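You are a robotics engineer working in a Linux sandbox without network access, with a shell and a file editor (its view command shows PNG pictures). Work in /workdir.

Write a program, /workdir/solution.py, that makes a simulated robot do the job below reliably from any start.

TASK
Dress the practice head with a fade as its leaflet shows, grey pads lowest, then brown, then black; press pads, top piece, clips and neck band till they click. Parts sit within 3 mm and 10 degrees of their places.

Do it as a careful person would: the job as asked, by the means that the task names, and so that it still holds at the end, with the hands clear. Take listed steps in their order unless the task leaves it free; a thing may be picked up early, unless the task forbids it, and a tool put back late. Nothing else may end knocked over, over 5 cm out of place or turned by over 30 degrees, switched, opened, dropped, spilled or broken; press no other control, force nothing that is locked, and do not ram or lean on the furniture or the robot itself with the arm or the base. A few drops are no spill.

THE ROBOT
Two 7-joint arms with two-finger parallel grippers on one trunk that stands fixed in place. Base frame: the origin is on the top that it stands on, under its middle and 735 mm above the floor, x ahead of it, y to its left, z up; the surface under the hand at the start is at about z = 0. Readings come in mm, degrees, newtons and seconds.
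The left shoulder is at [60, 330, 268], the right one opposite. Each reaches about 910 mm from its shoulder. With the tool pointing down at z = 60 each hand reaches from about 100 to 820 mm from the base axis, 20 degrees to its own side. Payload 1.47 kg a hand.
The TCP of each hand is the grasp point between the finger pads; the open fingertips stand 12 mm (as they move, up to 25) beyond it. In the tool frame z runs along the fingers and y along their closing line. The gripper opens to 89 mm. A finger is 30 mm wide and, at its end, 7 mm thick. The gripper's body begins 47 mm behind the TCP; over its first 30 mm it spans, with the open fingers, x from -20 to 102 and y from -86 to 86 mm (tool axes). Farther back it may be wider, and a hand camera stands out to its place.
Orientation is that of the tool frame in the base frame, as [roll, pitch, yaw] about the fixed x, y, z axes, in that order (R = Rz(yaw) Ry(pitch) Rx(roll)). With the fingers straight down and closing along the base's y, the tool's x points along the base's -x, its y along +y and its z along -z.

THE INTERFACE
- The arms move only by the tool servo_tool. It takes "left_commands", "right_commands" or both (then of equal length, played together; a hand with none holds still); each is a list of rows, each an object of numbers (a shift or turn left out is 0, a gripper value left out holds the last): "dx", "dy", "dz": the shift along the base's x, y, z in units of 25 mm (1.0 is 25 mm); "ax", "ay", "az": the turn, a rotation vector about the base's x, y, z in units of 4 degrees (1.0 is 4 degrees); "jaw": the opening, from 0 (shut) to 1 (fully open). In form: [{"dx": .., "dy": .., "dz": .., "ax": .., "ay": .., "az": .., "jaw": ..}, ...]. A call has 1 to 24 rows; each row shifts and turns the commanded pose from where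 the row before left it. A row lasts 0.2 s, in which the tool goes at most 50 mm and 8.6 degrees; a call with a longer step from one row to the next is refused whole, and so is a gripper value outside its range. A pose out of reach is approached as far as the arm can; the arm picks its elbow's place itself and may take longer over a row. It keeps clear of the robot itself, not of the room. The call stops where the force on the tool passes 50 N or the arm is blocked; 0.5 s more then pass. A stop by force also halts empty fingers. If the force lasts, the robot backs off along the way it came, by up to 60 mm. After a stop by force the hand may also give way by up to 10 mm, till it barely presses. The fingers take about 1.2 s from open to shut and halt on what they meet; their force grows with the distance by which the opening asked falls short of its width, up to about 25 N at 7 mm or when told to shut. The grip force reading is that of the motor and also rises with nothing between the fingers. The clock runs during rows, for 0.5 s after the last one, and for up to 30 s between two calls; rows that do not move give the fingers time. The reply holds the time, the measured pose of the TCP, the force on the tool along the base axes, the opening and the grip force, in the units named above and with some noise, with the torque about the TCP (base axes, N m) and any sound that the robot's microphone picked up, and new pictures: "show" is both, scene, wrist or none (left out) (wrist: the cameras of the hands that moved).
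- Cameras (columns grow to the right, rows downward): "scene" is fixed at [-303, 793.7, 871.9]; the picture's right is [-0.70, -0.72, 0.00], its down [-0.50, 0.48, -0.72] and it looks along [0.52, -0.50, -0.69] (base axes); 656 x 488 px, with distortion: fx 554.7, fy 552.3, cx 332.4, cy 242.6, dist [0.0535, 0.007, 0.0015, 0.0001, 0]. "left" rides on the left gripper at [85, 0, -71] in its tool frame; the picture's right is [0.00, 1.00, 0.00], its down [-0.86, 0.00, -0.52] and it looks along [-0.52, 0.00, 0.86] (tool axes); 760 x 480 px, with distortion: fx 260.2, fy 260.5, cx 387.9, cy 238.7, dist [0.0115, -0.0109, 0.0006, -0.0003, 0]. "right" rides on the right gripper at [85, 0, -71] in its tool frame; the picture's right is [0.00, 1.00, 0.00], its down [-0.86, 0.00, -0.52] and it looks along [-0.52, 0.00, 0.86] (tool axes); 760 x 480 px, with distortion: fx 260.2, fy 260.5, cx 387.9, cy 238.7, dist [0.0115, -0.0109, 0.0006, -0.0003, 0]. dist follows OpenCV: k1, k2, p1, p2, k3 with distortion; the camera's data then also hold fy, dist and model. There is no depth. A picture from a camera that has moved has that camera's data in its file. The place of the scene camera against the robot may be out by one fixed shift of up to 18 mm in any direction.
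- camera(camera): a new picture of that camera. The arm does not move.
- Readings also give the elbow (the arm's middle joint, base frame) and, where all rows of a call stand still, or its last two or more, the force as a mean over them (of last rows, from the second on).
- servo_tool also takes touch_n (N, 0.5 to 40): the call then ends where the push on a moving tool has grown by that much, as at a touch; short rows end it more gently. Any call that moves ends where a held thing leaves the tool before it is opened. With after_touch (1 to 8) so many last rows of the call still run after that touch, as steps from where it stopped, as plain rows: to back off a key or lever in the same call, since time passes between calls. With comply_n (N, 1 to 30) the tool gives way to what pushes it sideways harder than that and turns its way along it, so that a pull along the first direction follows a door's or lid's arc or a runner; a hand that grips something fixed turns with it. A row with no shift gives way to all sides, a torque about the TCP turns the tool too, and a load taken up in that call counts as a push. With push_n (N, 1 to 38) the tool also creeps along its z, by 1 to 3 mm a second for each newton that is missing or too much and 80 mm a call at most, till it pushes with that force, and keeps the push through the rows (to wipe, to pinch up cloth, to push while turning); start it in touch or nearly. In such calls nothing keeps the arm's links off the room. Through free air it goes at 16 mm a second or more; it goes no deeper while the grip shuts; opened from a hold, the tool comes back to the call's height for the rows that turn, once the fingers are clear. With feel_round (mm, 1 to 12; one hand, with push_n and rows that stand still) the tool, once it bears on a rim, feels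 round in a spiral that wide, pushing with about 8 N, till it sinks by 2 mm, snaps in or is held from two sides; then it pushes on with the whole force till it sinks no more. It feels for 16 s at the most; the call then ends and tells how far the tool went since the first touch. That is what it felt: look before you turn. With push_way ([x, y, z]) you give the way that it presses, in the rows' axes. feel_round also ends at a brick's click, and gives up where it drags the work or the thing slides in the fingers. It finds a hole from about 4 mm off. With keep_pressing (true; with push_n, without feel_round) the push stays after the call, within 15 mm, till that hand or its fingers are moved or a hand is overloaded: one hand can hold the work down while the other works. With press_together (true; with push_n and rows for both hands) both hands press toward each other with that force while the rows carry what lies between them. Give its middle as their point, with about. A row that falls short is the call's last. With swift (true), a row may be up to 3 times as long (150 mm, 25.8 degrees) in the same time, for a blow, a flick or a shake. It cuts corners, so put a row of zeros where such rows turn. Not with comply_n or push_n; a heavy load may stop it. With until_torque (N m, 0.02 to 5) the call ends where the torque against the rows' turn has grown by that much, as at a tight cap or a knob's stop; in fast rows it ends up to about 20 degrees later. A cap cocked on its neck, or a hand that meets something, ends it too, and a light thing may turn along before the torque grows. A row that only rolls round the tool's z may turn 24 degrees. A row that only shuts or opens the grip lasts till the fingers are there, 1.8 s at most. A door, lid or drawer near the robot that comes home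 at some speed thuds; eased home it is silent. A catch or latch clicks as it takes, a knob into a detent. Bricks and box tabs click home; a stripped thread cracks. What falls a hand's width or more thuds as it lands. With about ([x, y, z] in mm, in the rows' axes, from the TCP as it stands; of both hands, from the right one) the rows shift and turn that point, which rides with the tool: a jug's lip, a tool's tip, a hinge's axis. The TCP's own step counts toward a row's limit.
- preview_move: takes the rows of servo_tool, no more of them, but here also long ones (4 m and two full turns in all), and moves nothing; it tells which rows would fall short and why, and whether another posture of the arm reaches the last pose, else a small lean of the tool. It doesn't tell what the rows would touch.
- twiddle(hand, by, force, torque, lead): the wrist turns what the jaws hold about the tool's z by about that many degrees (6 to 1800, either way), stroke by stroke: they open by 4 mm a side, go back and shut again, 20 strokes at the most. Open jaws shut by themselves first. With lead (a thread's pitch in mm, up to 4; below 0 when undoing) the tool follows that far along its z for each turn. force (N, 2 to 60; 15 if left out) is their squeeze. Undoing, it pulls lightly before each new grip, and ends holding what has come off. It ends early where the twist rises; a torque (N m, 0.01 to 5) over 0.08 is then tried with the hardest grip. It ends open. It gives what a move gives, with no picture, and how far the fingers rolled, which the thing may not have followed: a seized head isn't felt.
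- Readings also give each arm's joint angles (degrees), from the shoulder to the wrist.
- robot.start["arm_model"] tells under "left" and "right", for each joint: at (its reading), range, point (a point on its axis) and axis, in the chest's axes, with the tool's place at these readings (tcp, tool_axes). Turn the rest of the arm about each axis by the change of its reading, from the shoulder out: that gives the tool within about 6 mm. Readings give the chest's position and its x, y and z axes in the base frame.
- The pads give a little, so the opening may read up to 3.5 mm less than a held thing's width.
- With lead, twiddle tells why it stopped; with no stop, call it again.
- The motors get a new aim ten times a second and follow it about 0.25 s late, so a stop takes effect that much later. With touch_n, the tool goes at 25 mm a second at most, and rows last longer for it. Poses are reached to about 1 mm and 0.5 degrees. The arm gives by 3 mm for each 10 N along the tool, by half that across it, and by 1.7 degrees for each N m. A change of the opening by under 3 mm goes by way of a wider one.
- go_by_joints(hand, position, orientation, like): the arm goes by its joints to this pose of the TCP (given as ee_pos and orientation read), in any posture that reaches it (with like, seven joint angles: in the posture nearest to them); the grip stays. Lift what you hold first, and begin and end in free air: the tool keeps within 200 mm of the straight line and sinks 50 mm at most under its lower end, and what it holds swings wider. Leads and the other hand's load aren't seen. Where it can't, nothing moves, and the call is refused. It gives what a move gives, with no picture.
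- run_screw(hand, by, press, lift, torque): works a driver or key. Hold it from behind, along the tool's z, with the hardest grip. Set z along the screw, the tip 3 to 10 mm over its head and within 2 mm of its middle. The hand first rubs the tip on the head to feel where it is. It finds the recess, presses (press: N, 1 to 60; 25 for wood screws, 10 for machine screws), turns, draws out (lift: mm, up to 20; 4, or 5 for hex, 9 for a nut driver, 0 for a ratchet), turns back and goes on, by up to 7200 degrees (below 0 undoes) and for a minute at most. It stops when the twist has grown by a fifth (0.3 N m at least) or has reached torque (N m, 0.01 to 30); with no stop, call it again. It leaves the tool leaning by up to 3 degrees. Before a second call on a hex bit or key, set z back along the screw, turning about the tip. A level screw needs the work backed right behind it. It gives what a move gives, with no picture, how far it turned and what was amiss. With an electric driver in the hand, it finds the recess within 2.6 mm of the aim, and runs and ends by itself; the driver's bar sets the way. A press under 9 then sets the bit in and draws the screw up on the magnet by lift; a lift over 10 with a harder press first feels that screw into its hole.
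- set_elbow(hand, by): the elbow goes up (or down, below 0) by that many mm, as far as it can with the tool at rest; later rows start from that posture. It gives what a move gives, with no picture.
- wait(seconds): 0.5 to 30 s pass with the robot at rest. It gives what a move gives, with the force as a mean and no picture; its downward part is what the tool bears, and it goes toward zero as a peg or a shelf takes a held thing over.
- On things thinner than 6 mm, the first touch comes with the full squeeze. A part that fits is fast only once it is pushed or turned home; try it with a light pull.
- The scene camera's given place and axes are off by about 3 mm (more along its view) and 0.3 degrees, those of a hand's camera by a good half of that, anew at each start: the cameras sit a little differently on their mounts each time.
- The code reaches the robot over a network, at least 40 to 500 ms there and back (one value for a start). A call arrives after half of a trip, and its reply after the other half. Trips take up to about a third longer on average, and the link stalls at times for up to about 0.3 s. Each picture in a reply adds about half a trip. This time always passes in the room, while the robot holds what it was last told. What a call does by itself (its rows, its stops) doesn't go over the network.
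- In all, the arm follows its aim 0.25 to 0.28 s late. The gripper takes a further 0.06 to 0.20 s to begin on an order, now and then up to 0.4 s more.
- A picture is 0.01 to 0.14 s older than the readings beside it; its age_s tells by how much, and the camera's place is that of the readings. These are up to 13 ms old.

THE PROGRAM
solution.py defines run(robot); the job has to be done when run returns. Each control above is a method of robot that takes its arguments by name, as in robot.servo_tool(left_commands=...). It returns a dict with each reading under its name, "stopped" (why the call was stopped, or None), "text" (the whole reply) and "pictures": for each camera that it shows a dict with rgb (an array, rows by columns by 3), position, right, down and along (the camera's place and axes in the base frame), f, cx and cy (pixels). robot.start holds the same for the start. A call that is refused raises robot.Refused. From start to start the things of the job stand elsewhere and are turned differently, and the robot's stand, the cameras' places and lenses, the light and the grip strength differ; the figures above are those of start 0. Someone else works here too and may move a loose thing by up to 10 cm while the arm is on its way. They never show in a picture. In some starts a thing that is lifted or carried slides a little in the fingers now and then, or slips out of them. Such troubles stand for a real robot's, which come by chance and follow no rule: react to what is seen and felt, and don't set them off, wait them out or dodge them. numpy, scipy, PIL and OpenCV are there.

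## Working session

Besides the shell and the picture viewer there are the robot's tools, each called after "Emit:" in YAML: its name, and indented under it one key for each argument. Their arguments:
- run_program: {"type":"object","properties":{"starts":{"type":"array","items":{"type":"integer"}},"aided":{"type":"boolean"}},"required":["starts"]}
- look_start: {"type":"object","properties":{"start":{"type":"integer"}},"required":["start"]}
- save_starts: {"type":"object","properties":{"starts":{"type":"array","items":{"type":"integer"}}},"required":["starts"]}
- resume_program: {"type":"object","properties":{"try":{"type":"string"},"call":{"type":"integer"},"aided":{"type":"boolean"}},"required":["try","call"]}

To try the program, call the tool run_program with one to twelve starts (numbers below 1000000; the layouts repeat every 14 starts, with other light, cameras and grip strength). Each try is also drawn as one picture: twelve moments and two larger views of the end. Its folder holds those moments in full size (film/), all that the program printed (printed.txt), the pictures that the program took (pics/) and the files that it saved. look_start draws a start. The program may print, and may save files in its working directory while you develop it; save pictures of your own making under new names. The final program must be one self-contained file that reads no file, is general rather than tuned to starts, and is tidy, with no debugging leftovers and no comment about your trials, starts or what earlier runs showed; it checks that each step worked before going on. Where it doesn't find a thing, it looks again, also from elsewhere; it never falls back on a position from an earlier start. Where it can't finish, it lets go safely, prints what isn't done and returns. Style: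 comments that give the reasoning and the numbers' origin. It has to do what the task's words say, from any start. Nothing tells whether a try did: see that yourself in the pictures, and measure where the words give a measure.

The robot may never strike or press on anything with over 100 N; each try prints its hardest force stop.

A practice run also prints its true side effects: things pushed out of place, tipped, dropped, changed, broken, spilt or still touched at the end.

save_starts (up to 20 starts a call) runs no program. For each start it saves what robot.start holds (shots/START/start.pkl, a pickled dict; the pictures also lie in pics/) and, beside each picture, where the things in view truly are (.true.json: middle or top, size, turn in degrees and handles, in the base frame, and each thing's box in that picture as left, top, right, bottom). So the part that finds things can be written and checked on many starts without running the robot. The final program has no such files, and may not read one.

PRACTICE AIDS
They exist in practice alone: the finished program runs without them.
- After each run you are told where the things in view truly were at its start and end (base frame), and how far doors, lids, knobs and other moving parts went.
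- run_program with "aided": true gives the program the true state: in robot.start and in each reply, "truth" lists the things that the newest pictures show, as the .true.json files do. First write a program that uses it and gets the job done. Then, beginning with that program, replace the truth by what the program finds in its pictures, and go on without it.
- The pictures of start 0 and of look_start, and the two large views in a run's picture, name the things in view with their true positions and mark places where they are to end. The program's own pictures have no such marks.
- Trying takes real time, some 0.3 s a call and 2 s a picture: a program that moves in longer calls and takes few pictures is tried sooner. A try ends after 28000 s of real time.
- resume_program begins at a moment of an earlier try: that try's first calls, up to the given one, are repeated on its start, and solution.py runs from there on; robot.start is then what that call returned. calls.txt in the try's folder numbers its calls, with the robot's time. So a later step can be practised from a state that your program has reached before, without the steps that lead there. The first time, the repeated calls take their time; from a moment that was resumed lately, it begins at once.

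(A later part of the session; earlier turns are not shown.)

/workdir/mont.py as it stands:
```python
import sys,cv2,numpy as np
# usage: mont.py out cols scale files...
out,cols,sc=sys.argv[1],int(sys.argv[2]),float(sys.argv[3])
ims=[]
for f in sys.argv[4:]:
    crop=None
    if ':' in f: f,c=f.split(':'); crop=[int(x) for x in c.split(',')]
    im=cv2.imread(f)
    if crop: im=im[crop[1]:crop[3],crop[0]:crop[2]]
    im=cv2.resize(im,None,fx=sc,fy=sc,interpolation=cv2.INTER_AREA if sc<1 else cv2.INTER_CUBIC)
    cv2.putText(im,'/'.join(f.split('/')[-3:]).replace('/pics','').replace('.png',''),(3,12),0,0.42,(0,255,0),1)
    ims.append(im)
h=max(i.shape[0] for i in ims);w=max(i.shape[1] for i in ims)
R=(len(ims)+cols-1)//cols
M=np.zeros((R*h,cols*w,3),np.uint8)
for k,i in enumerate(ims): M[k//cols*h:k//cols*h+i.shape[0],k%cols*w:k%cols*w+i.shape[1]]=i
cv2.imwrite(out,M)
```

View /workdir/v/a.jpg

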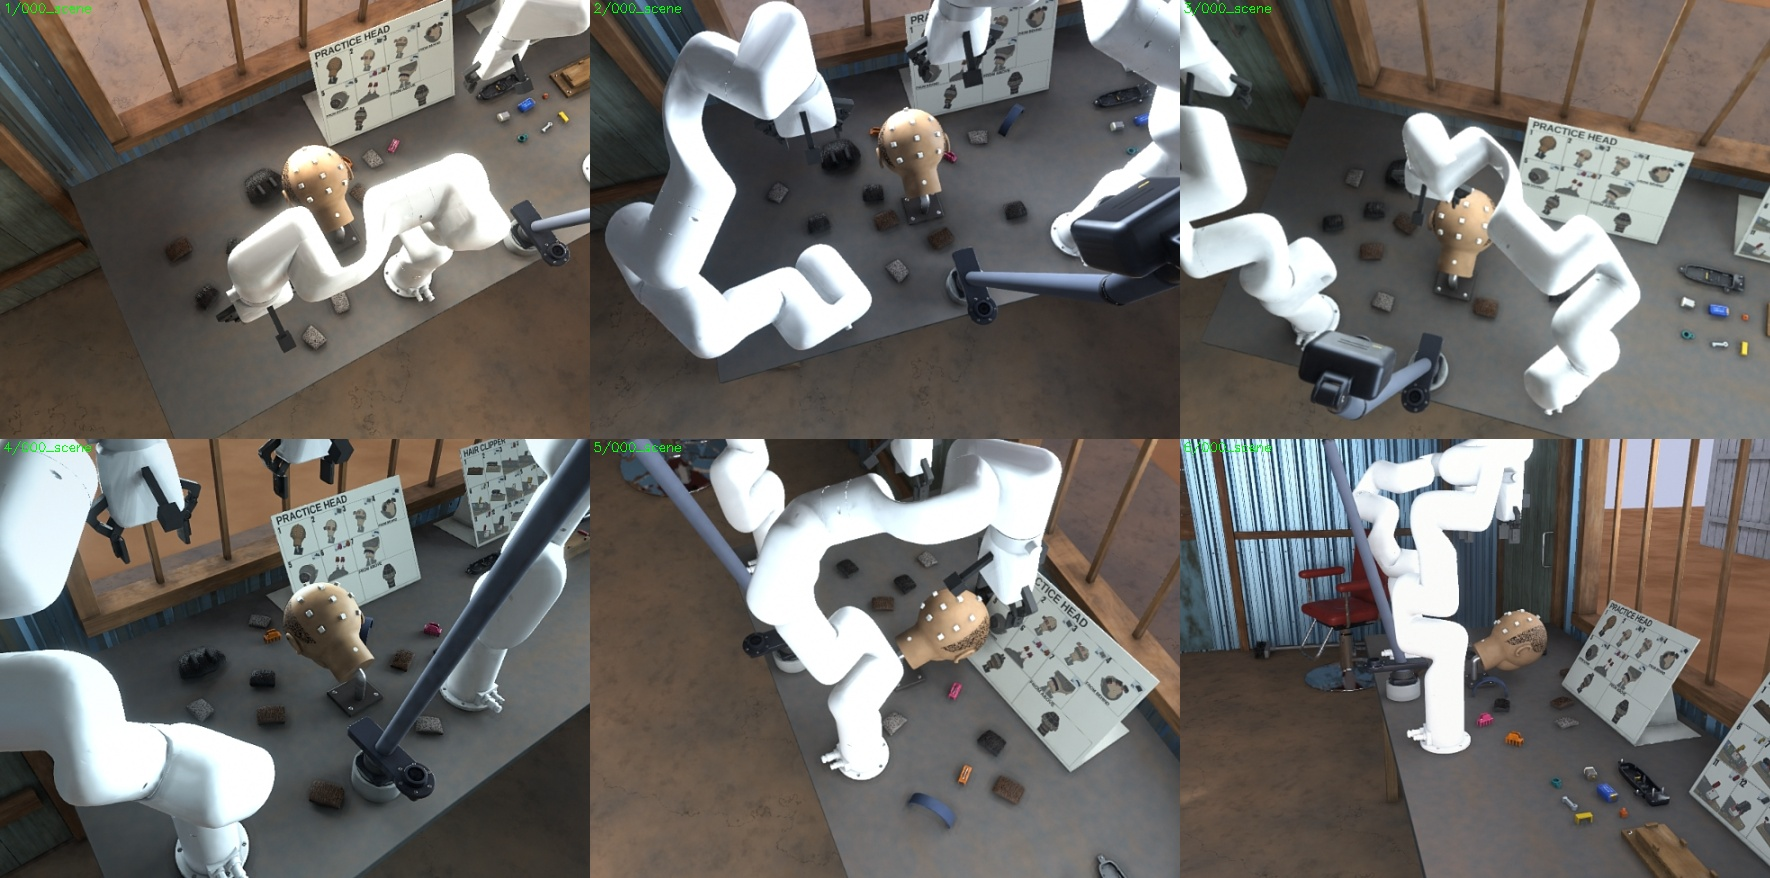

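View /workdir/v/b.jpg

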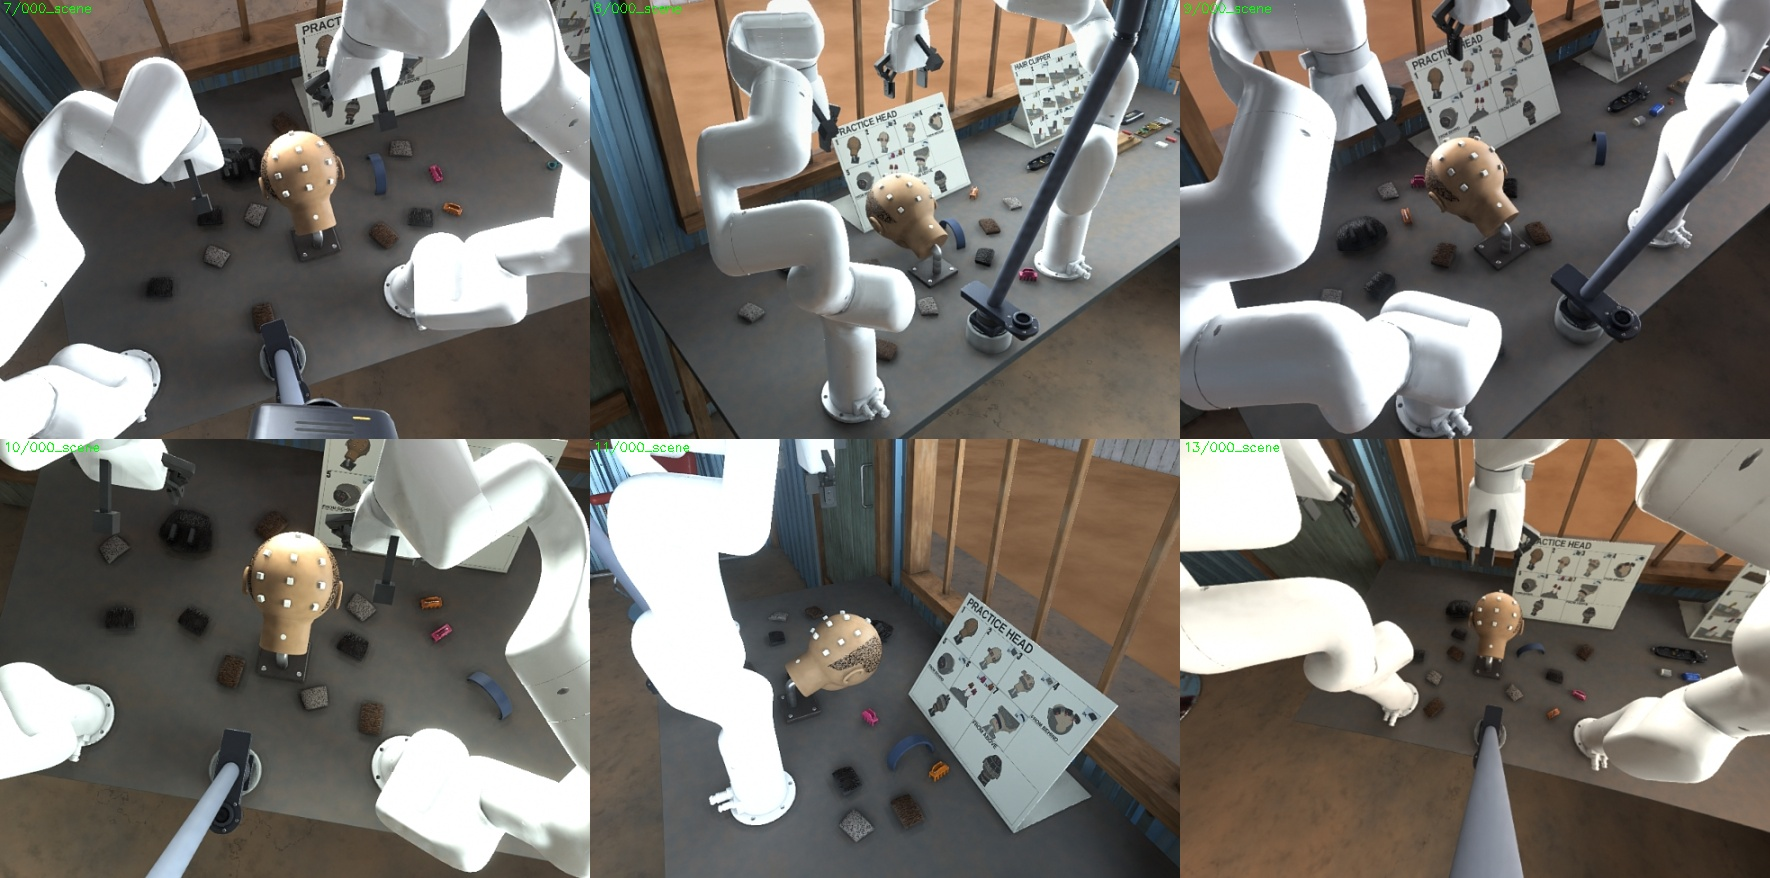

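```bash
cd /workdir; mkdir -p src; cat > src/base0.py <<'E'
import pickle, numpy as np, cv2
from scipy.spatial.transform import Rotation as Rot
def rx(a): return Rot.from_euler('x',a,degrees=True).as_matrix()
def ry(a): return Rot.from_euler('y',a,degrees=True).as_matrix()
def rz(a): return Rot.from_euler('z',a,degrees=True).as_matrix()
DOWN=np.diag([-1.,1,-1])
CAM=np.array([85.,0,-71]); ALONG=np.array([-0.517,0,0.856])
np.set_printoptions(precision=1,suppress=True,linewidth=200)
class Bot:
    def __init__(s,robot):
        s.r=robot; s.last=robot.start; s.log=[]
    def pose(s,h):
        return np.array(s.last[h+'_ee_pos'],float),Rot.from_euler('xyz',s.last[h+'_orientation'],degrees=True).as_matrix()
    def state(s,h):
        l=s.last
        return f"t={l['time']} p={l[h+'_ee_pos']} o={l[h+'_orientation']} F={l[h+'_ft_force']} T={l[h+'_ft_torque']} gap={l[h+'_finger_gap']} gf={l[h+'_gripper_force']} q={l[h+'_joint angles']} stop={l['stopped']} "+' | '.join(x for x in l['text'].split('\n') if not x.startswith(('left_','right_','chest','time')))
    def move(s,h,p,R=None,jaw=None,v=40,w=8,hold=0,**kw):
        p0,R0=s.pose(h)
        if R is None: R=R0
        d=np.array(p,float)-p0; a=Rot.from_matrix(R@R0.T).as_rotvec(degrees=True)
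        n=int(max(1,np.ceil(np.linalg.norm(d)/v),np.ceil(np.linalg.norm(a)/w)))
        row=dict(zip(['dx','dy','dz','ax','ay','az'],map(float,np.r_[d/25/n,a/4/n])))
        if jaw is not None: row['jaw']=jaw/89
        rows=[row]*n+[{'dx':0.}]*hold
        while rows:
            s.last=s.r.servo_tool(**{h+'_commands':rows[:24]},**kw); rows=rows[24:]
            if s.last['stopped']: break
        print(h,'to',np.array(p,float),s.state(h))
    def grip(s,h,jaw):
        s.last=s.r.servo_tool(**{h+'_commands':[{'jaw':jaw/89}]}); print(h,'grip',jaw,s.state(h))
    def pic(s,h,name,cam=None):
        r=s.r.camera(camera=cam or h); P=dict(r['pictures'][cam or h]); P['name']=name; P['tool']=s.pose(h); P['hand']=h; P['truth']=r.get('truth'); P['gap']=s.last[h+'_finger_gap']
        cv2.imwrite(name+'.png',P.pop('rgb')[...,::-1]); s.log.append(P); pickle.dump(s.log,open('log.pkl','wb'))
        return r
    def look(s,h,target,R,dist,name):
        p=np.array(target,float)-R@ALONG*dist-R@CAM
        s.move(h,p,R); s.pic(h,name)
E
cat > src/e1.py <<'E'
def run(robot):
    b=Bot(robot); h='right'
    r=robot.camera(camera='right'); print(r.keys(), r['text'])
    R=ry(-23)@DOWN
    def lp(u,v): return np.array([505+192*v,-138+u,265*v])
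    b.move(h,[380,-138,380],R)
    b.look(h,lp(0,.55),R,260,'leaf_all')
    k=0
    for v in (.75,.48,.25):
        for u in ((150,50,-50,-150) if k%8==0 else (-150,-50,50,150)):
            b.look(h,lp(u,v),R,145,f'leaf_{k}'); k+=1
    b.move(h,[380,-200,300],DOWN)
    for nm,t in (('band',[256,-229,28]),('orange',[351,-125,15]),('brown',[373,-22,10])):
        for j,(yaw,pit) in enumerate(((0,0),(0,31),(60,0),(60,-20))):
            b.look(h,t,rz(yaw)@ry(pit)@DOWN,170,f'{nm}_{j}')
        b.move(h,[340,-150,250],DOWN)
    h='left'
    for nm,t in (('top',[493,365,28]),('black',[335,421,11]),('grey',[247,390,7])):
        for j,(yaw,pit) in enumerate(((0,0),(0,31),(-60,0),(-60,-20))):
            b.look(h,t,rz(yaw)@ry(pit)@DOWN,175,f'{nm}_{j}')
        b.move(h,[340,400,250],DOWN)
    b.move(h,[340,400,400],DOWN)
    t=[380,150,220]
    for j,(yaw,pit) in enumerate(((0,0),(0,31),(-60,0),(-90,0),(-130,0),(-170,0),(-90,31),(0,31),(50,0))):
        b.look(h,t,rz(yaw)@ry(pit)@DOWN,260,f'head_{j}')
    print(robot.preview_move(left_commands=[{'dx':30}])['text'])
E
cat src/base0.py src/e1.py > solution.py
```

```text
(no output)
```

Emit:
run_program:
  starts: [0]
  aided: true

```text
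start 0: the program ran to its end; ended at 110 s after 103 calls; force stops 3, the hardest at 50 N; side effects: none; picture: runs/002_start0/film.png
truly, at the start (base frame, mm): stubble pad middle [247.0, 390.0, 7.0], turned 170.0 degrees; stubble pad middle [187.0, 598.0, 7.0], turned -143.0 degrees; stubble pad middle [451.0, -234.0, 7.0], turned -28.0 degrees; short hair pad middle [271.0, 251.0, 10.0], turned 158.0 degrees; short hair pad middle [364.0, 538.0, 10.0], turned 25.0 degrees; short hair pad middle [373.0, -22.0, 10.0], turned -154.0 degrees; long hair pad middle [134.0, 475.0, 11.0], turned -55.0 degrees; long hair pad middle [335.0, 421.0, 11.0], turned -106.0 degrees; long hair pad middle [122.0, -56.0, 11.0], turned -84.0 degrees; top hair piece middle [493.0, 365.0, 24.0], turned -105.0 degrees; orange claw clip middle [351.0, -125.0, 15.0], turned 6.0 degrees; pink claw clip middle [214.0, 34.0, 15.0], turned -72.0 degrees; neck band middle [256.0, -229.0, 28.0], turned 18.0 degrees; practice head leaflet middle [601.0, -138.0, 133.0], turned -90.0 degrees
truly, at the end (base frame, mm): stubble pad middle [247.0, 390.0, 7.0], turned 170.0 degrees; stubble pad middle [187.0, 598.0, 7.0], turned -143.0 degrees; stubble pad middle [451.0, -234.0, 7.0], turned -28.0 degrees; short hair pad middle [271.0, 251.0, 10.0], turned 158.0 degrees; short hair pad middle [364.0, 538.0, 10.0], turned 25.0 degrees; short hair pad middle [373.0, -22.0, 10.0], turned -154.0 degrees; long hair pad middle [134.0, 475.0, 11.0], turned -55.0 degrees; long hair pad middle [335.0, 421.0, 11.0], turned -106.0 degrees; long hair pad middle [122.0, -56.0, 11.0], turned -84.0 degrees; top hair piece middle [493.0, 365.0, 24.0], turned -105.0 degrees; orange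 claw clip middle [351.0, -125.0, 15.0], turned 6.0 degrees; pink claw clip middle [214.0, 34.0, 15.0], turned -72.0 degrees; neck band middle [256.0, -229.0, 28.0], turned 18.0 degrees; practice head leaflet middle [618.0, -135.0, 133.0], turned -91.0 degrees; clipper motor middle [340.0, -477.0, 9.0], turned -98.0 degrees; hanging loop middle [255.0, -486.0, 5.0], turned -90.0 degrees
low a turn about the tool's z of: [360.0, -20.0] | stops so far: 3, the hardest at 50 N
left to [355.3 192.8 371.6] t=96.5 p=[354.3, 192.7, 369.9] o=[179.8, -0.1, 119.8] F=[-0.5, 0.4, 0.0] T=[-0.02, -0.04, 0.03] gap=88.6 gf=0.0 q=[-56.6, -56.1, 44.0, 117.3, 36.7, 105.7, 103.1] stop=None left joints allow a turn about the tool's z of: [320.0, -110.0] | stops so far: 3, the hardest at 50 N
left to [380.  199.4 371.6] t=98.2 p=[380.6, 199.0, 372.0] o=[-179.9, 0.0, 89.8] F=[1.0, 0.0, 0.4] T=[-0.01, 0.04, -0.03] gap=88.6 gf=0.0 q=[-52.9, -46.1, 46.0, 114.7, 31.6, 99.6, 78.4] stop=None left joints allow a turn about the tool's z of: [290.0, -140.0] | stops so far: 3, the hardest at 50 N
left to [411.8 187.9 371.6] t=100.0 p=[411.1, 188.1, 370.7] o=[-180.0, -0.3, 49.9] F=[-0.5, -0.5, -0.6] T=[0.02, -0.04, 0.0] gap=88.6 gf=0.2 q=[-46.8, -34.3, 48.6, 111.1, 24.9, 92.8, 47.6] stop=None left joints allow a turn about the tool's z of: [240.0, -170.0] | stops so far: 3, the hardest at 50 N
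left to [428.7 158.6 371.6] t=101.8 p=[429.3, 159.8, 372.4] o=[180.0, 0.1, 10.1] F=[-0.2, -0.3, 0.8] T=[0.0, 0.02, 0.01] gap=88.6 gf=0.1 q=[-40.0, -24.1, 50.7, 106.4, 18.4, 89.6, 18.0] stop=None left joints allow a turn about the tool's z of: [200.0, -200.0] | stops so far: 3, the hardest at 50 N
left to [380.  114.3 375.4] t=104.8 p=[379.1, 114.4, 376.0] o=[179.8, -31.0, 90.2] F=[-0.2, 0.9, -0.2] T=[0.0, -0.02, -0.03] gap=88.6 gf=0.0 q=[-62.8, -54.3, 68.4, 94.5, 19.1, 107.8, 91.4] stop=None left joints allow a turn about the tool's z of: [310.0, -130.0] | stops so far: 3, the hardest at 50 N
left to [415.7 150.  375.4] t=108.0 p=[415.2, 148.8, 374.3] o=[179.6, -30.9, -179.9] F=[0.0, 0.3, 0.7] T=[0.02, 0.0, -0.01] gap=88.6 gf=0.0 q=[-107.4, -55.9, 71.8, 72.8, 48.2, 144.1, 159.8] stop=None left joints allow a turn about the tool's z of: [360.0, -20.0] | stops so far: 3, the hardest at 50 N
left to [348.2 112.1 371.6] t=110.1 p=[370.7, 124.7, 372.7] o=[176.9, -10.4, -146.5] F=[0.1, 0.1, 0.5] T=[0.0, 0.03, 0.0] gap=88.6 gf=0.0 q=[-105.3, -85.2, 33.8, 95.5, 66.9, 155.0, 175.4] stop=None left hand out of reach, approached as far as the arm can: row 6 (row 6: the arm would meet the robot's body; short by 7.0 mm and 5.0 degrees) | left joints allow a turn about the tool's z of: [360.0, 0.0] | stops so far: 3, the hardest at 50 N
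left hand would fall short: row 1 (row 1: the arm would meet the robot's body; short by 750.0 mm and 0.0 degrees; no clear posture reaches the last pose from here)
```

```bash
cd /workdir; ls runs/002_start0 | tr '\n' ' '; cut -c1-420 runs/002_start0/printed.txt | head -24; python3 mont.py v/a.jpg 2 1.2 runs/002_start0/leaf_{all,0,1,2}.png
```

```text
band_0.png band_1.png band_2.png band_3.png black_0.png black_1.png black_2.png black_3.png brown_0.png brown_1.png brown_2.png brown_3.png calls.txt film film.png grey_0.png grey_1.png grey_2.png grey_3.png head_0.png head_1.png head_2.png head_3.png head_4.png head_5.png head_6.png head_7.png head_8.png leaf_0.png leaf_1.png leaf_10.png leaf_11.png leaf_2.png leaf_3.png leaf_4.png leaf_5.png leaf_6.png leaf_7.png leaf_8.png leaf_9.png leaf_all.png log.pkl orange_0.png orange_1.png orange_2.png orange_3.png pics printed.txt solution.py top_0.png top_1.png top_2.png top_3.png dict_keys(['stopped', 'text', 'taken', 'truth', 'pictures']) taken
right to [ 380. -138.  380.] t=1.7 p=[378.8, -137.3, 379.1] o=[180.0, 23.1, -179.8] F=[0.5, -0.2, 0.1] T=[0.02, -0.02, 0.01] gap=88.8 gf=0.1 q=[36.7, -35.3, 1.9, 130.4, -14.0, 67.0, -138.4] stop=None right joints allow a turn about the tool's z of: [360.0, -80.0]
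right to [ 505.9 -138.   266. ] t=3.4 p=[506.8, -139.3, 264.1] o=[179.9, 22.8, 179.7] F=[0.3, 0.9, 0.4] T=[0.0, 0.04, -0.02] gap=88.8 gf=0.0 q=[33.1, -11.8, -6.4, 130.6, -17.2, 41.8, -142.2] stop=None right joints allow a turn about the tool's z of: [360.0, -30.0]
right to [637.5  12.  251.6] t=6.4 p=[636.4, 12.9, 251.7] o=[-179.6, 23.1, -179.7] F=[-1.2, 0.3, 0.0] T=[-0.06, -0.01, 0.01] gap=88.8 gf=0.2 q=[35.9, 25.1, -2.1, 86.6, -15.8, 50.2, -137.8] stop=None right joints allow a turn about the tool's z of: [350.0, -40.0]
right to [637.5 -88.  251.6] t=8.5 p=[639.2, -87.9, 254.1] o=[179.7, 23.2, 179.9] F=[0.0, 0.0, -0.9] T=[-0.01, 0.0, 0.02] gap=88.8 gf=0.1 q=[27.4, 15.1, -2.5, 101.2, -12.8, 43.2, -147.1] stop=None right joints allow a turn about the tool's z of: [360.0, -30.0]
right to [ 637.5 -188.   251.6] t=10.7 p=[637.6, -188.6, 252.7] o=[-179.8, 22.9, 180.0] F=[-0.4, -0.5, -0.1] T=[-0.01, 0.02, 0.01] gap=88.8 gf=0.0 q=[19.5, 8.4, -4.3, 110.5, -8.7, 39.3, -158.9] stop=None right joints allow a turn about the tool's z of: [340.0, -10.0]
right to [ 637.5 -288.   251.6] t=12.1 p=[638.5, -287.2, 252.0] o=[179.6, 22.9, 179.7] F=[0.0, 0.2, 0.3] T=[-0.01, -0.01, 0.0] gap=88.8 gf=0.1 q=[11.7, 5.3, -7.2, 114.9, -1.4, 37.0, -174.2] stop=None right joints allow a turn about the tool's z of: [350.0, 0.0]
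right to [ 585.6 -288.   180. ] t=13.6 p=[585.2, -288.4, 178.6] o=[-179.7, 23.1, 180.0] F=[-0.2, -0.2, -0.4] T=[-0.01, 0.02, 0.0] gap=88.8 gf=0.0 q=[11.8, 1.7, -7.0, 132.5, -5.1, 22.9, -170.9] stop=None right joints allow a turn about the tool's z of: [340.0, 0.0]
right to [ 585.6 -188.   180. ] t=15.0 p=[584.4, -189.4, 179.6] o=[179.9, 22.8, 179.9] F=[0.0, 0.0, -1.0] T=[-0.02, 0.01, -0.01] gap=88.8 gf=0.1 q=[18.1, 4.8, -2.1, 127.8, -13.6, 26.0, -152.8] stop=None right joints allow a turn about the tool's z of: [330.0, -20.0]
right to [585.6 -88.  180. ] t=16.4 p=[586.9, -86.7, 181.4] o=[-179.7, 23.1, -179.6] F=[0.4, 0.2, 0.1] T=[0.02, 0.02, 0.0] gap=88.8 gf=0.0 q=[30.1, 11.7, -3.3, 117.8, -19.0, 31.2, -138.7] stop=None right joints allow a turn about the tool's z of: [360.0, -40.0]
right to [585.6  12.  180. ] t=18.6 p=[583.9, 9.9, 179.0] o=[179.7, 22.8, 179.9] F=[0.6, 0.5, 0.1] T=[0.0, -0.01, 0.03] gap=88.8 gf=0.1 q=[36.2, 20.5, -0.2, 105.1, -21.5, 37.4, -128.8] stop=None right joints allow a turn about the tool's z of: [350.0, -50.0]
right to [541.5  12.  119.1] t=19.8 p=[543.6, 11.8, 119.1] o=[180.0, 23.4, 180.0] F=[0.2, -0.5, 0.4] T=[0.0, 0.04, -0.01] gap=88.8 gf=0.2 q=[39.8, 20.8, -2.2, 115.1, -29.0, 28.4, -118.4] stop=None right joints allow a turn about the tool's z of: [350.0, -60.0]
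right to [541.5 -88.  119.1] t=21.3 p=[542.1, -85.2, 120.1] o=[179.9, 22.7, -179.8] F=[-0.4, 0.7, 1.0] T=[0.01, 0.01, -0.04] gap=88.8 gf=0.1 q=[30.9, 11.9, -2.9, 128.5, -27.4, 21.5, -128.0] stop=None right joints allow a turn about the tool's z of: [360.0, -50.0]
right to [ 541.5 -188.   119.1] t=22.8 p=[538.4, -189.0, 119.4] o=[179.8, 23.0, 179.8] F=[-0.4, 0.0, 0.2] T=[-0.02, 0.0, -0.01] gap=88.8 gf=0.1 q=[21.1, 4.8, -5.1, 139.5, -23.1, 14.6, -142.5] stop=None right joints allow a turn about the tool's z of: [360.0, -30.0]
right to [ 541.5 -288.   119.1] t=24.4 p=[543.9, -287.5, 119.1] o=[-179.7, 23.3, 179.8] F=[0.1, 0.3, -0.2] T=[0.0, 0.01, 0.01] gap=88.8 gf=0.1 q=[11.7, 2.5, -7.2, 143.9, -9.9, 10.6, -165.9] stop=None right joints allow a turn about the tool's z of: [360.0, -10.0]
right to [ 380. -200.  300.] t=26.6 p=[378.3, -201.9, 298.4] o=[179.9, 0.1, -179.8] F=[0.1, -0.2, 0.4] T=[0.01, -0.01, -0.02] gap=88.8 gf=0.0 q=[24.3, -26.7, -1.9, 130.8, -0.8, 75.8, -157.5] stop=None right joints allow a turn about the tool's z of: [360.0, -20.0]
right to [ 253.1 -229.   102.5] t=28.4 p=[253.7, -228.0, 101.7] o=[-179.9, -0.2, -179.7] F=[0.7, 0.3, 0.3] T=[0.0, 0.01, 0.0] gap=88.8 gf=0.2 q=[26.7, -43.8, 1.5, 175.0, 1.3, 49.1, -153.4] stop=None right joints allow a turn about the tool's z of: [210.0, -70.0]
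right to [ 291.9 -229.    93.4] t=30.2 p=[291.7, -229.0, 93.9] o=[179.9, -31.1, 179.9] F=[0.3, -0.2, -0.7] T=[0.02, -0.03, 0.04] gap=88.8 gf=0.1 q=[26.4, -3.7, -10.1, 145.2, 8.5, 68.6, -168.6] stop=None right joints allow a turn about the tool's z of: [340.0, 0.0]
right to [ 254.6 -231.5  102.5] t=32.8 p=[255.4, -230.9, 102.7] o=[-179.9, 0.3, -120.0] F=[-0.5, -0.5, -0.3] T=[0.01, 0.02, -0.02] gap=88.8 gf=0.1 q=[71.8, -63.5, -53.4, 171.4, -50.5, 68.5, -175.5] stop=None right joints allow a turn about the tool's z of: [360.0, -10.0]
right to [ 241.9 -253.4   97. ] t=34.3 p=[246.8, -244.0, 100.3] o=[180.0, 13.0, -120.4] F=[-0.2, 0.6, 0.0] T=[0.0, 0.0, -0.01] gap=88.8 gf=0.0 q=[65.1, -115.7, -73.2, 179.6, -74.5, 102.9, -175.3] stop=None right hand out of reach, approached as far as the arm can: row 3 (row 3: joint 2, 4, 7 at its end (1 is at the shoulder); short by 11.0 mm and 7.0 degrees) | right joints allow a turn about the tool's z of: [350.0,
right to [ 340. -150.  250.] t=36.7 p=[338.3, -149.8, 249.9] o=[-180.0, -0.2, 179.9] F=[0.2, -0.1, -0.6] T=[-0.01, 0.0, -0.02] gap=88.8 gf=0.1 q=[110.7, -61.3, -54.0, 135.5, -45.0, 91.2, -103.9] stop=None right joints allow a turn about the tool's z of: [320.0, -100.0]
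right to [ 348.1 -125.    89.5] t=39.1 p=[349.8, -125.0, 89.7] o=[179.9, -0.2, -179.9] F=[-0.2, -0.2, -1.0] T=[0.0, 0.02, 0.01] gap=88.8 gf=0.0 q=[119.3, -59.1, -81.4, 145.3, -64.7, 69.5, -97.9] stop=None right joints allow a turn about the tool's z of: [310.0, -80.0]
right to [ 386.9 -125.    80.4] t=40.7 p=[385.4, -124.3, 80.0] o=[179.8, -30.9, -179.7] F=[1.3, 0.5, 0.2] T=[-0.03, -0.05, 0.02] gap=88.8 gf=0.0 q=[136.4, -66.9, -96.7, 116.2, -42.9, 87.0, -116.2] stop=None right joints allow a turn about the tool's z of: [330.0, -70.0]
right to [ 349.6 -127.5   89.5] t=43.3 p=[350.6, -128.9, 90.3] o=[-179.8, 0.2, -120.3] F=[0.4, 0.5, 0.3] T=[-0.01, -0.01, -0.05] gap=88.8 gf=0.0 q=[120.5, -71.2, -80.2, 145.0, -71.5, 80.0, -154.1] stop=None right joints allow a turn about the tool's z of: [360.0, -20.0]
```

View /workdir/runs/002_start0/film.png

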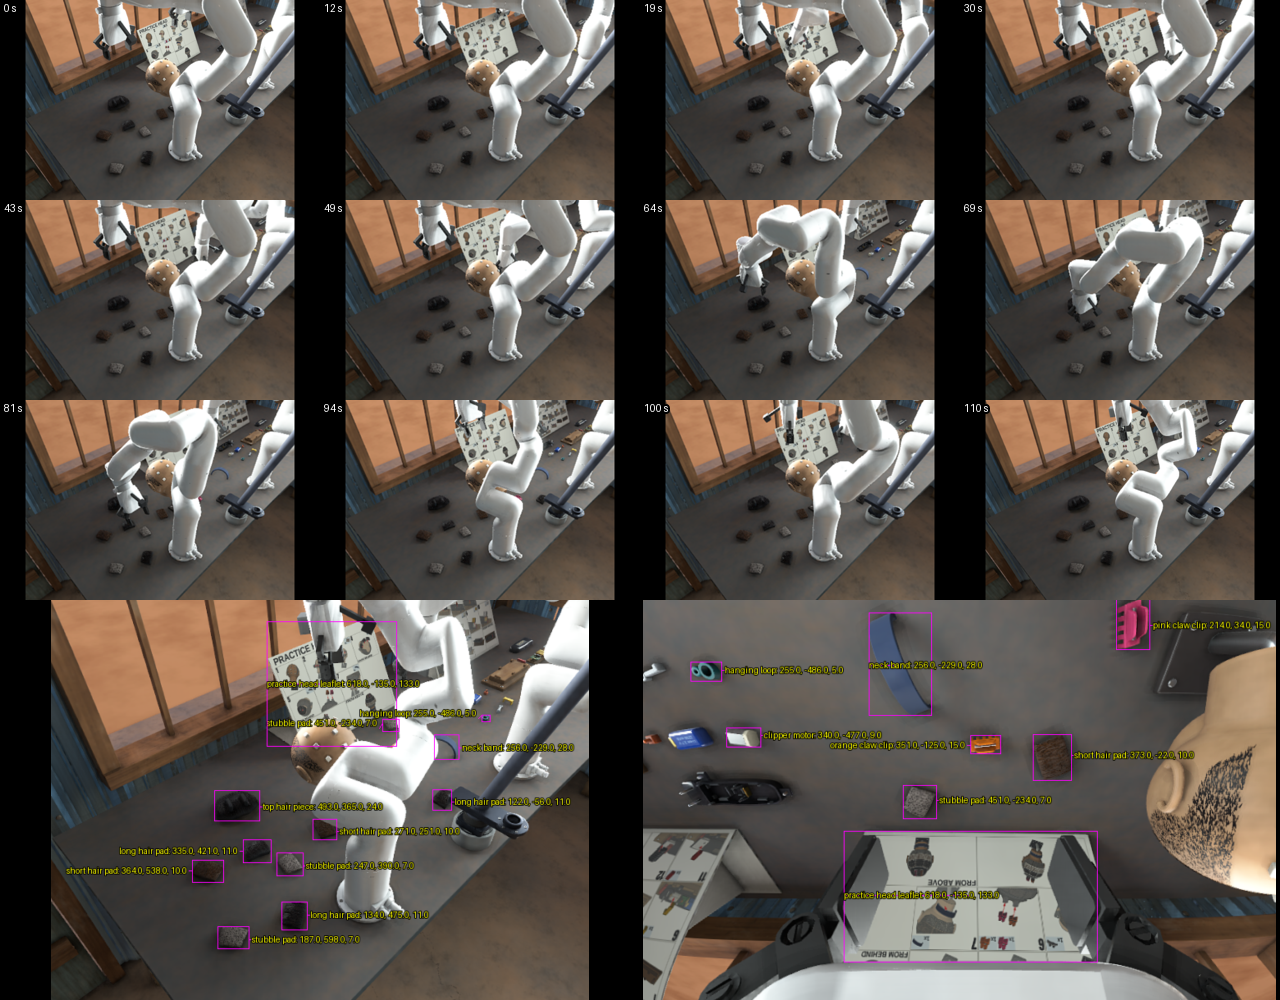

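```bash
cd /workdir; grep -v 'stop=None' runs/002_start0/printed.txt | cut -c1-500; python3 - <<'E'
import cv2,numpy as np
d='runs/002_start0/'
def g(n): return cv2.rotate(cv2.imread(d+n+'.png'),cv2.ROTATE_180)
cv2.imwrite('v/a.jpg',cv2.resize(g('leaf_all'),None,fx=2,fy=2,interpolation=cv2.INTER_CUBIC))
c=lambda n:cv2.resize(g(n)[130:350,260:480],None,fx=2.2,fy=2.2,interpolation=cv2.INTER_CUBIC)
cv2.imwrite('v/b.jpg',np.vstack([np.hstack([c(f'leaf_{k}') for k in r]) for r in ((0,1,2,3),(7,6,5,4),(8,9,10,11))]))
E
```

```text
dict_keys(['stopped', 'text', 'taken', 'truth', 'pictures']) taken
right to [370.1 -22.   84.5] t=49.2 p=[370.7, -27.4, 90.8] o=[-179.8, -0.2, 180.0] F=[-1.0, -0.1, 0.1] T=[0.06, -0.02, 0.03] gap=88.8 gf=0.0 q=[143.9, -49.8, -93.1, 130.2, -58.3, 63.6, -94.7] stop=stopped in row 6 (right hand): the force on the tool passed its limit at 50 N (the readings are from after the stop); the commanded pose is now the measured one right joints allow a turn about the tool's z of: [300.0, -90.0] | stops so far: 1, the hardest at 50 N | stopped in row 6 (right hand): the fo
right to [408.9 -22.   75.4] t=50.4 p=[375.1, -27.3, 90.4] o=[179.7, -3.7, -179.7] F=[-0.2, -0.7, -0.3] T=[-0.01, 0.0, -0.04] gap=88.8 gf=0.1 q=[144.6, -51.9, -94.0, 127.6, -55.8, 65.3, -98.0] stop=stopped in row 2 (right hand): the force on the tool passed its limit at 50 N (the readings are from after the stop); the commanded pose is now the measured one right joints allow a turn about the tool's z of: [300.0, -80.0] | stops so far: 2, the hardest at 50 N | stopped in row 2 (right hand): the f
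right to [371.6 -24.5  84.5] t=51.8 p=[375.8, -27.0, 89.7] o=[179.3, -2.8, -169.8] F=[-0.5, 0.1, 0.0] T=[0.03, 0.01, -0.03] gap=88.8 gf=0.0 q=[144.6, -53.2, -93.5, 127.8, -57.8, 66.2, -106.6] stop=stopped in row 3 (right hand): the force on the tool passed its limit at 50 N (the readings are from after the stop); the commanded pose is now the measured one right joints allow a turn about the tool's z of: [310.0, -70.0] | stops so far: 3, the hardest at 50 N | stopped in row 3 (right hand): the fo
left hand would fall short: row 1 (row 1: the arm would meet the robot's body; short by 750.0 mm and 0.0 degrees; no clear posture reaches the last pose from here)
```

View /workdir/v/a.jpg

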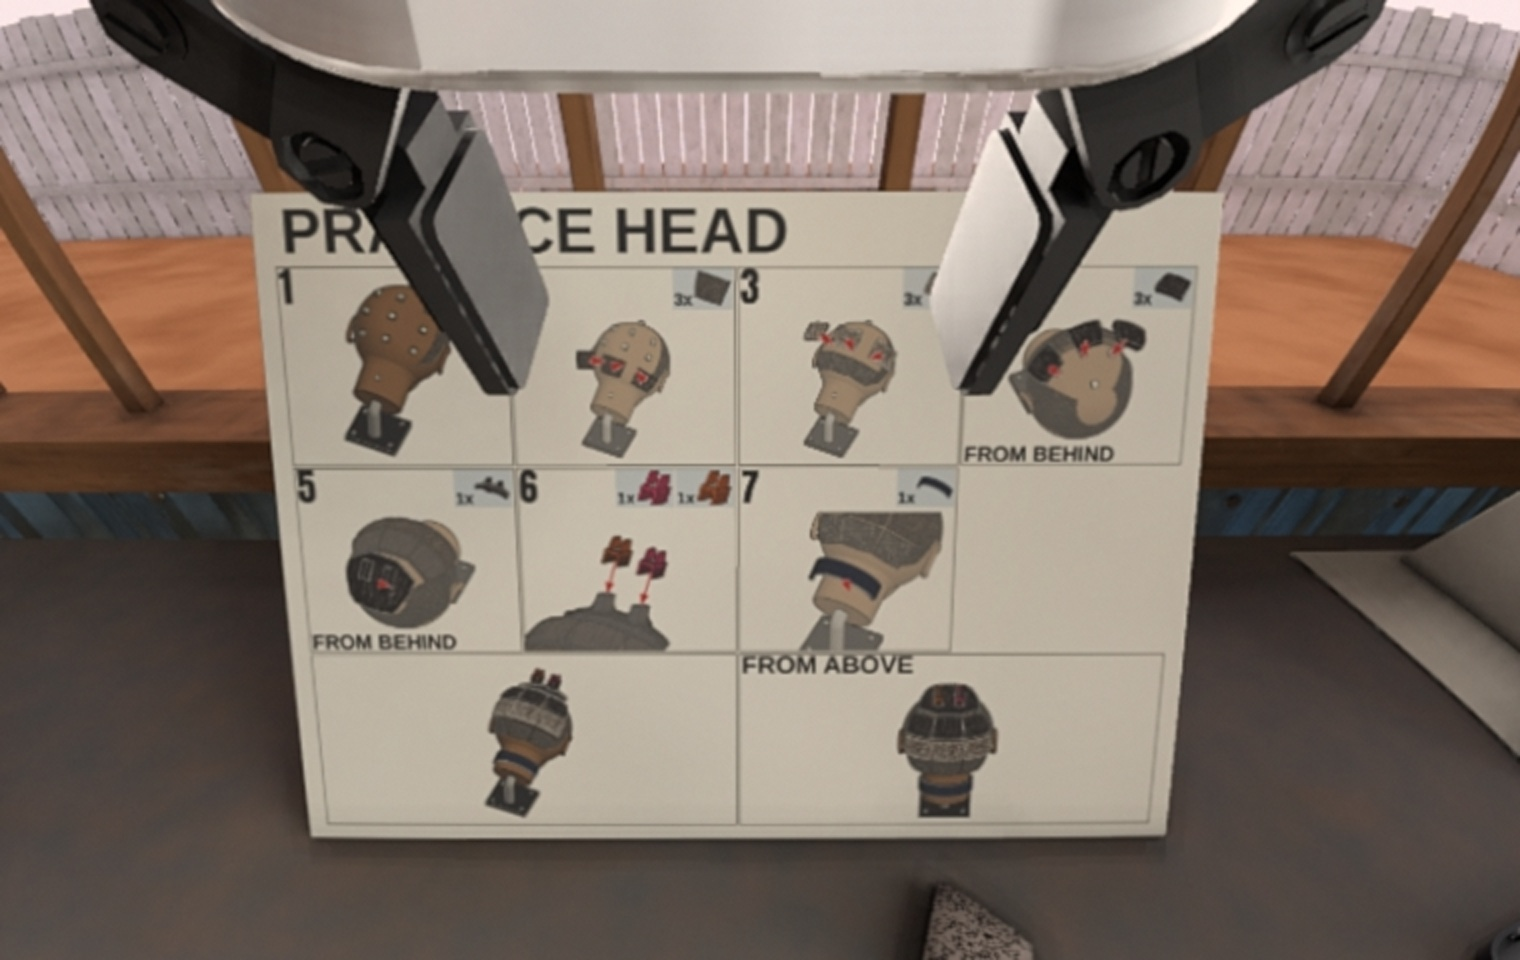

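View /workdir/v/b.jpg

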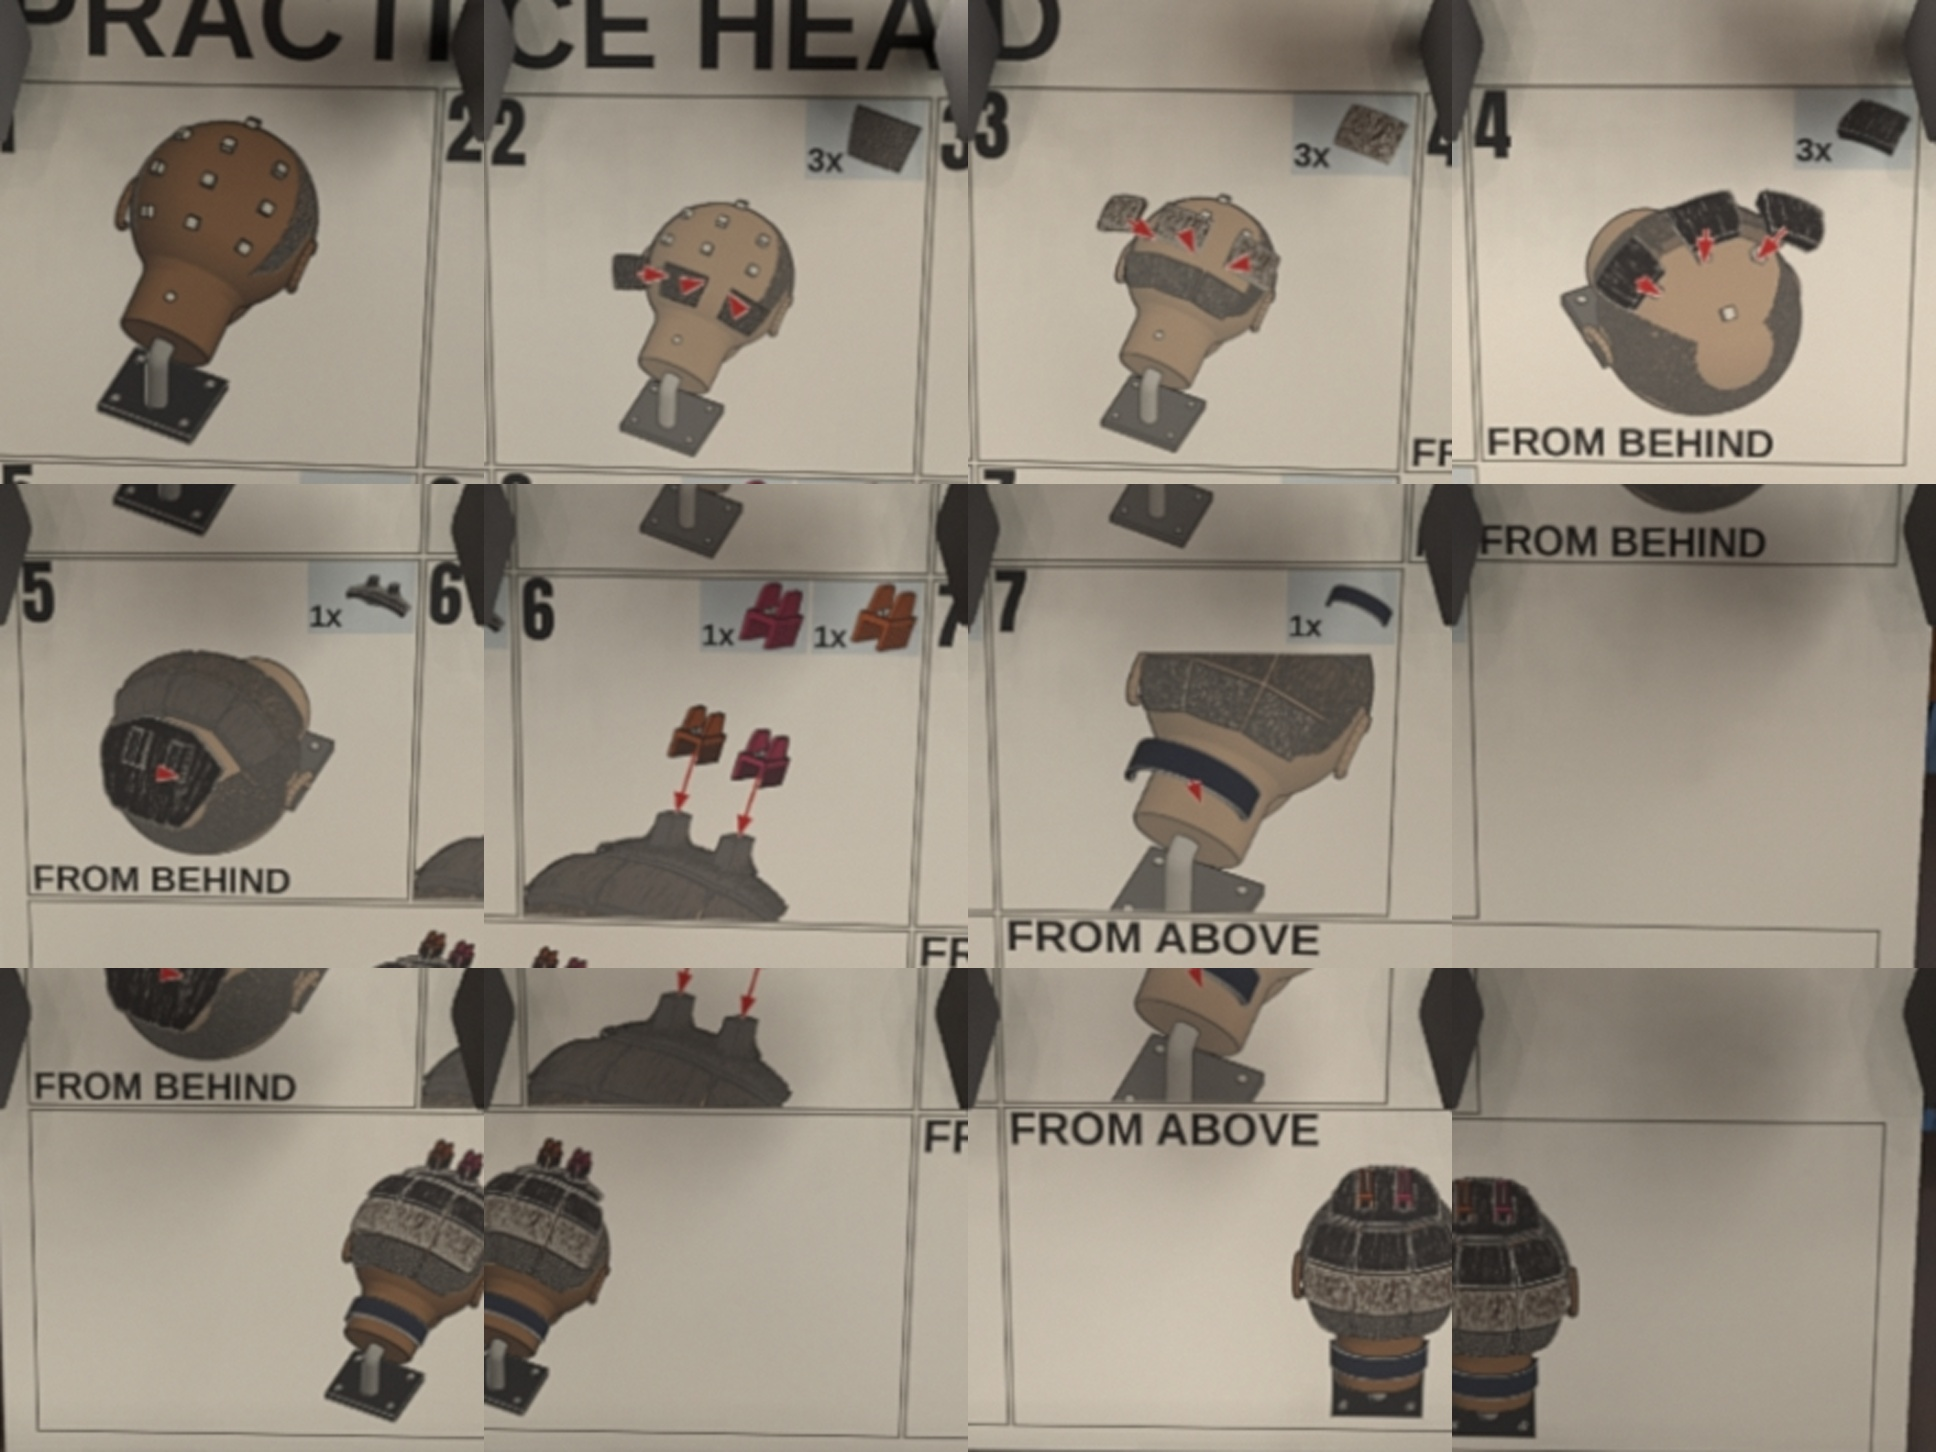

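```bash
cd /workdir; d=runs/002_start0; python3 mont.py v/a.jpg 4 1.7 $d/{band,top}_{0,1,2,3}.png:248,100,528,380; python3 mont.py v/b.jpg 4 3 $d/{orange,black,grey}_{0,1,2,3}.png:308,160,468,320; python3 mont.py v/c.jpg 3 1.7 $d/head_{0,1,2,3,4,5,6,7,8}.png:208,70,568,390
```

```text
(no output)
```

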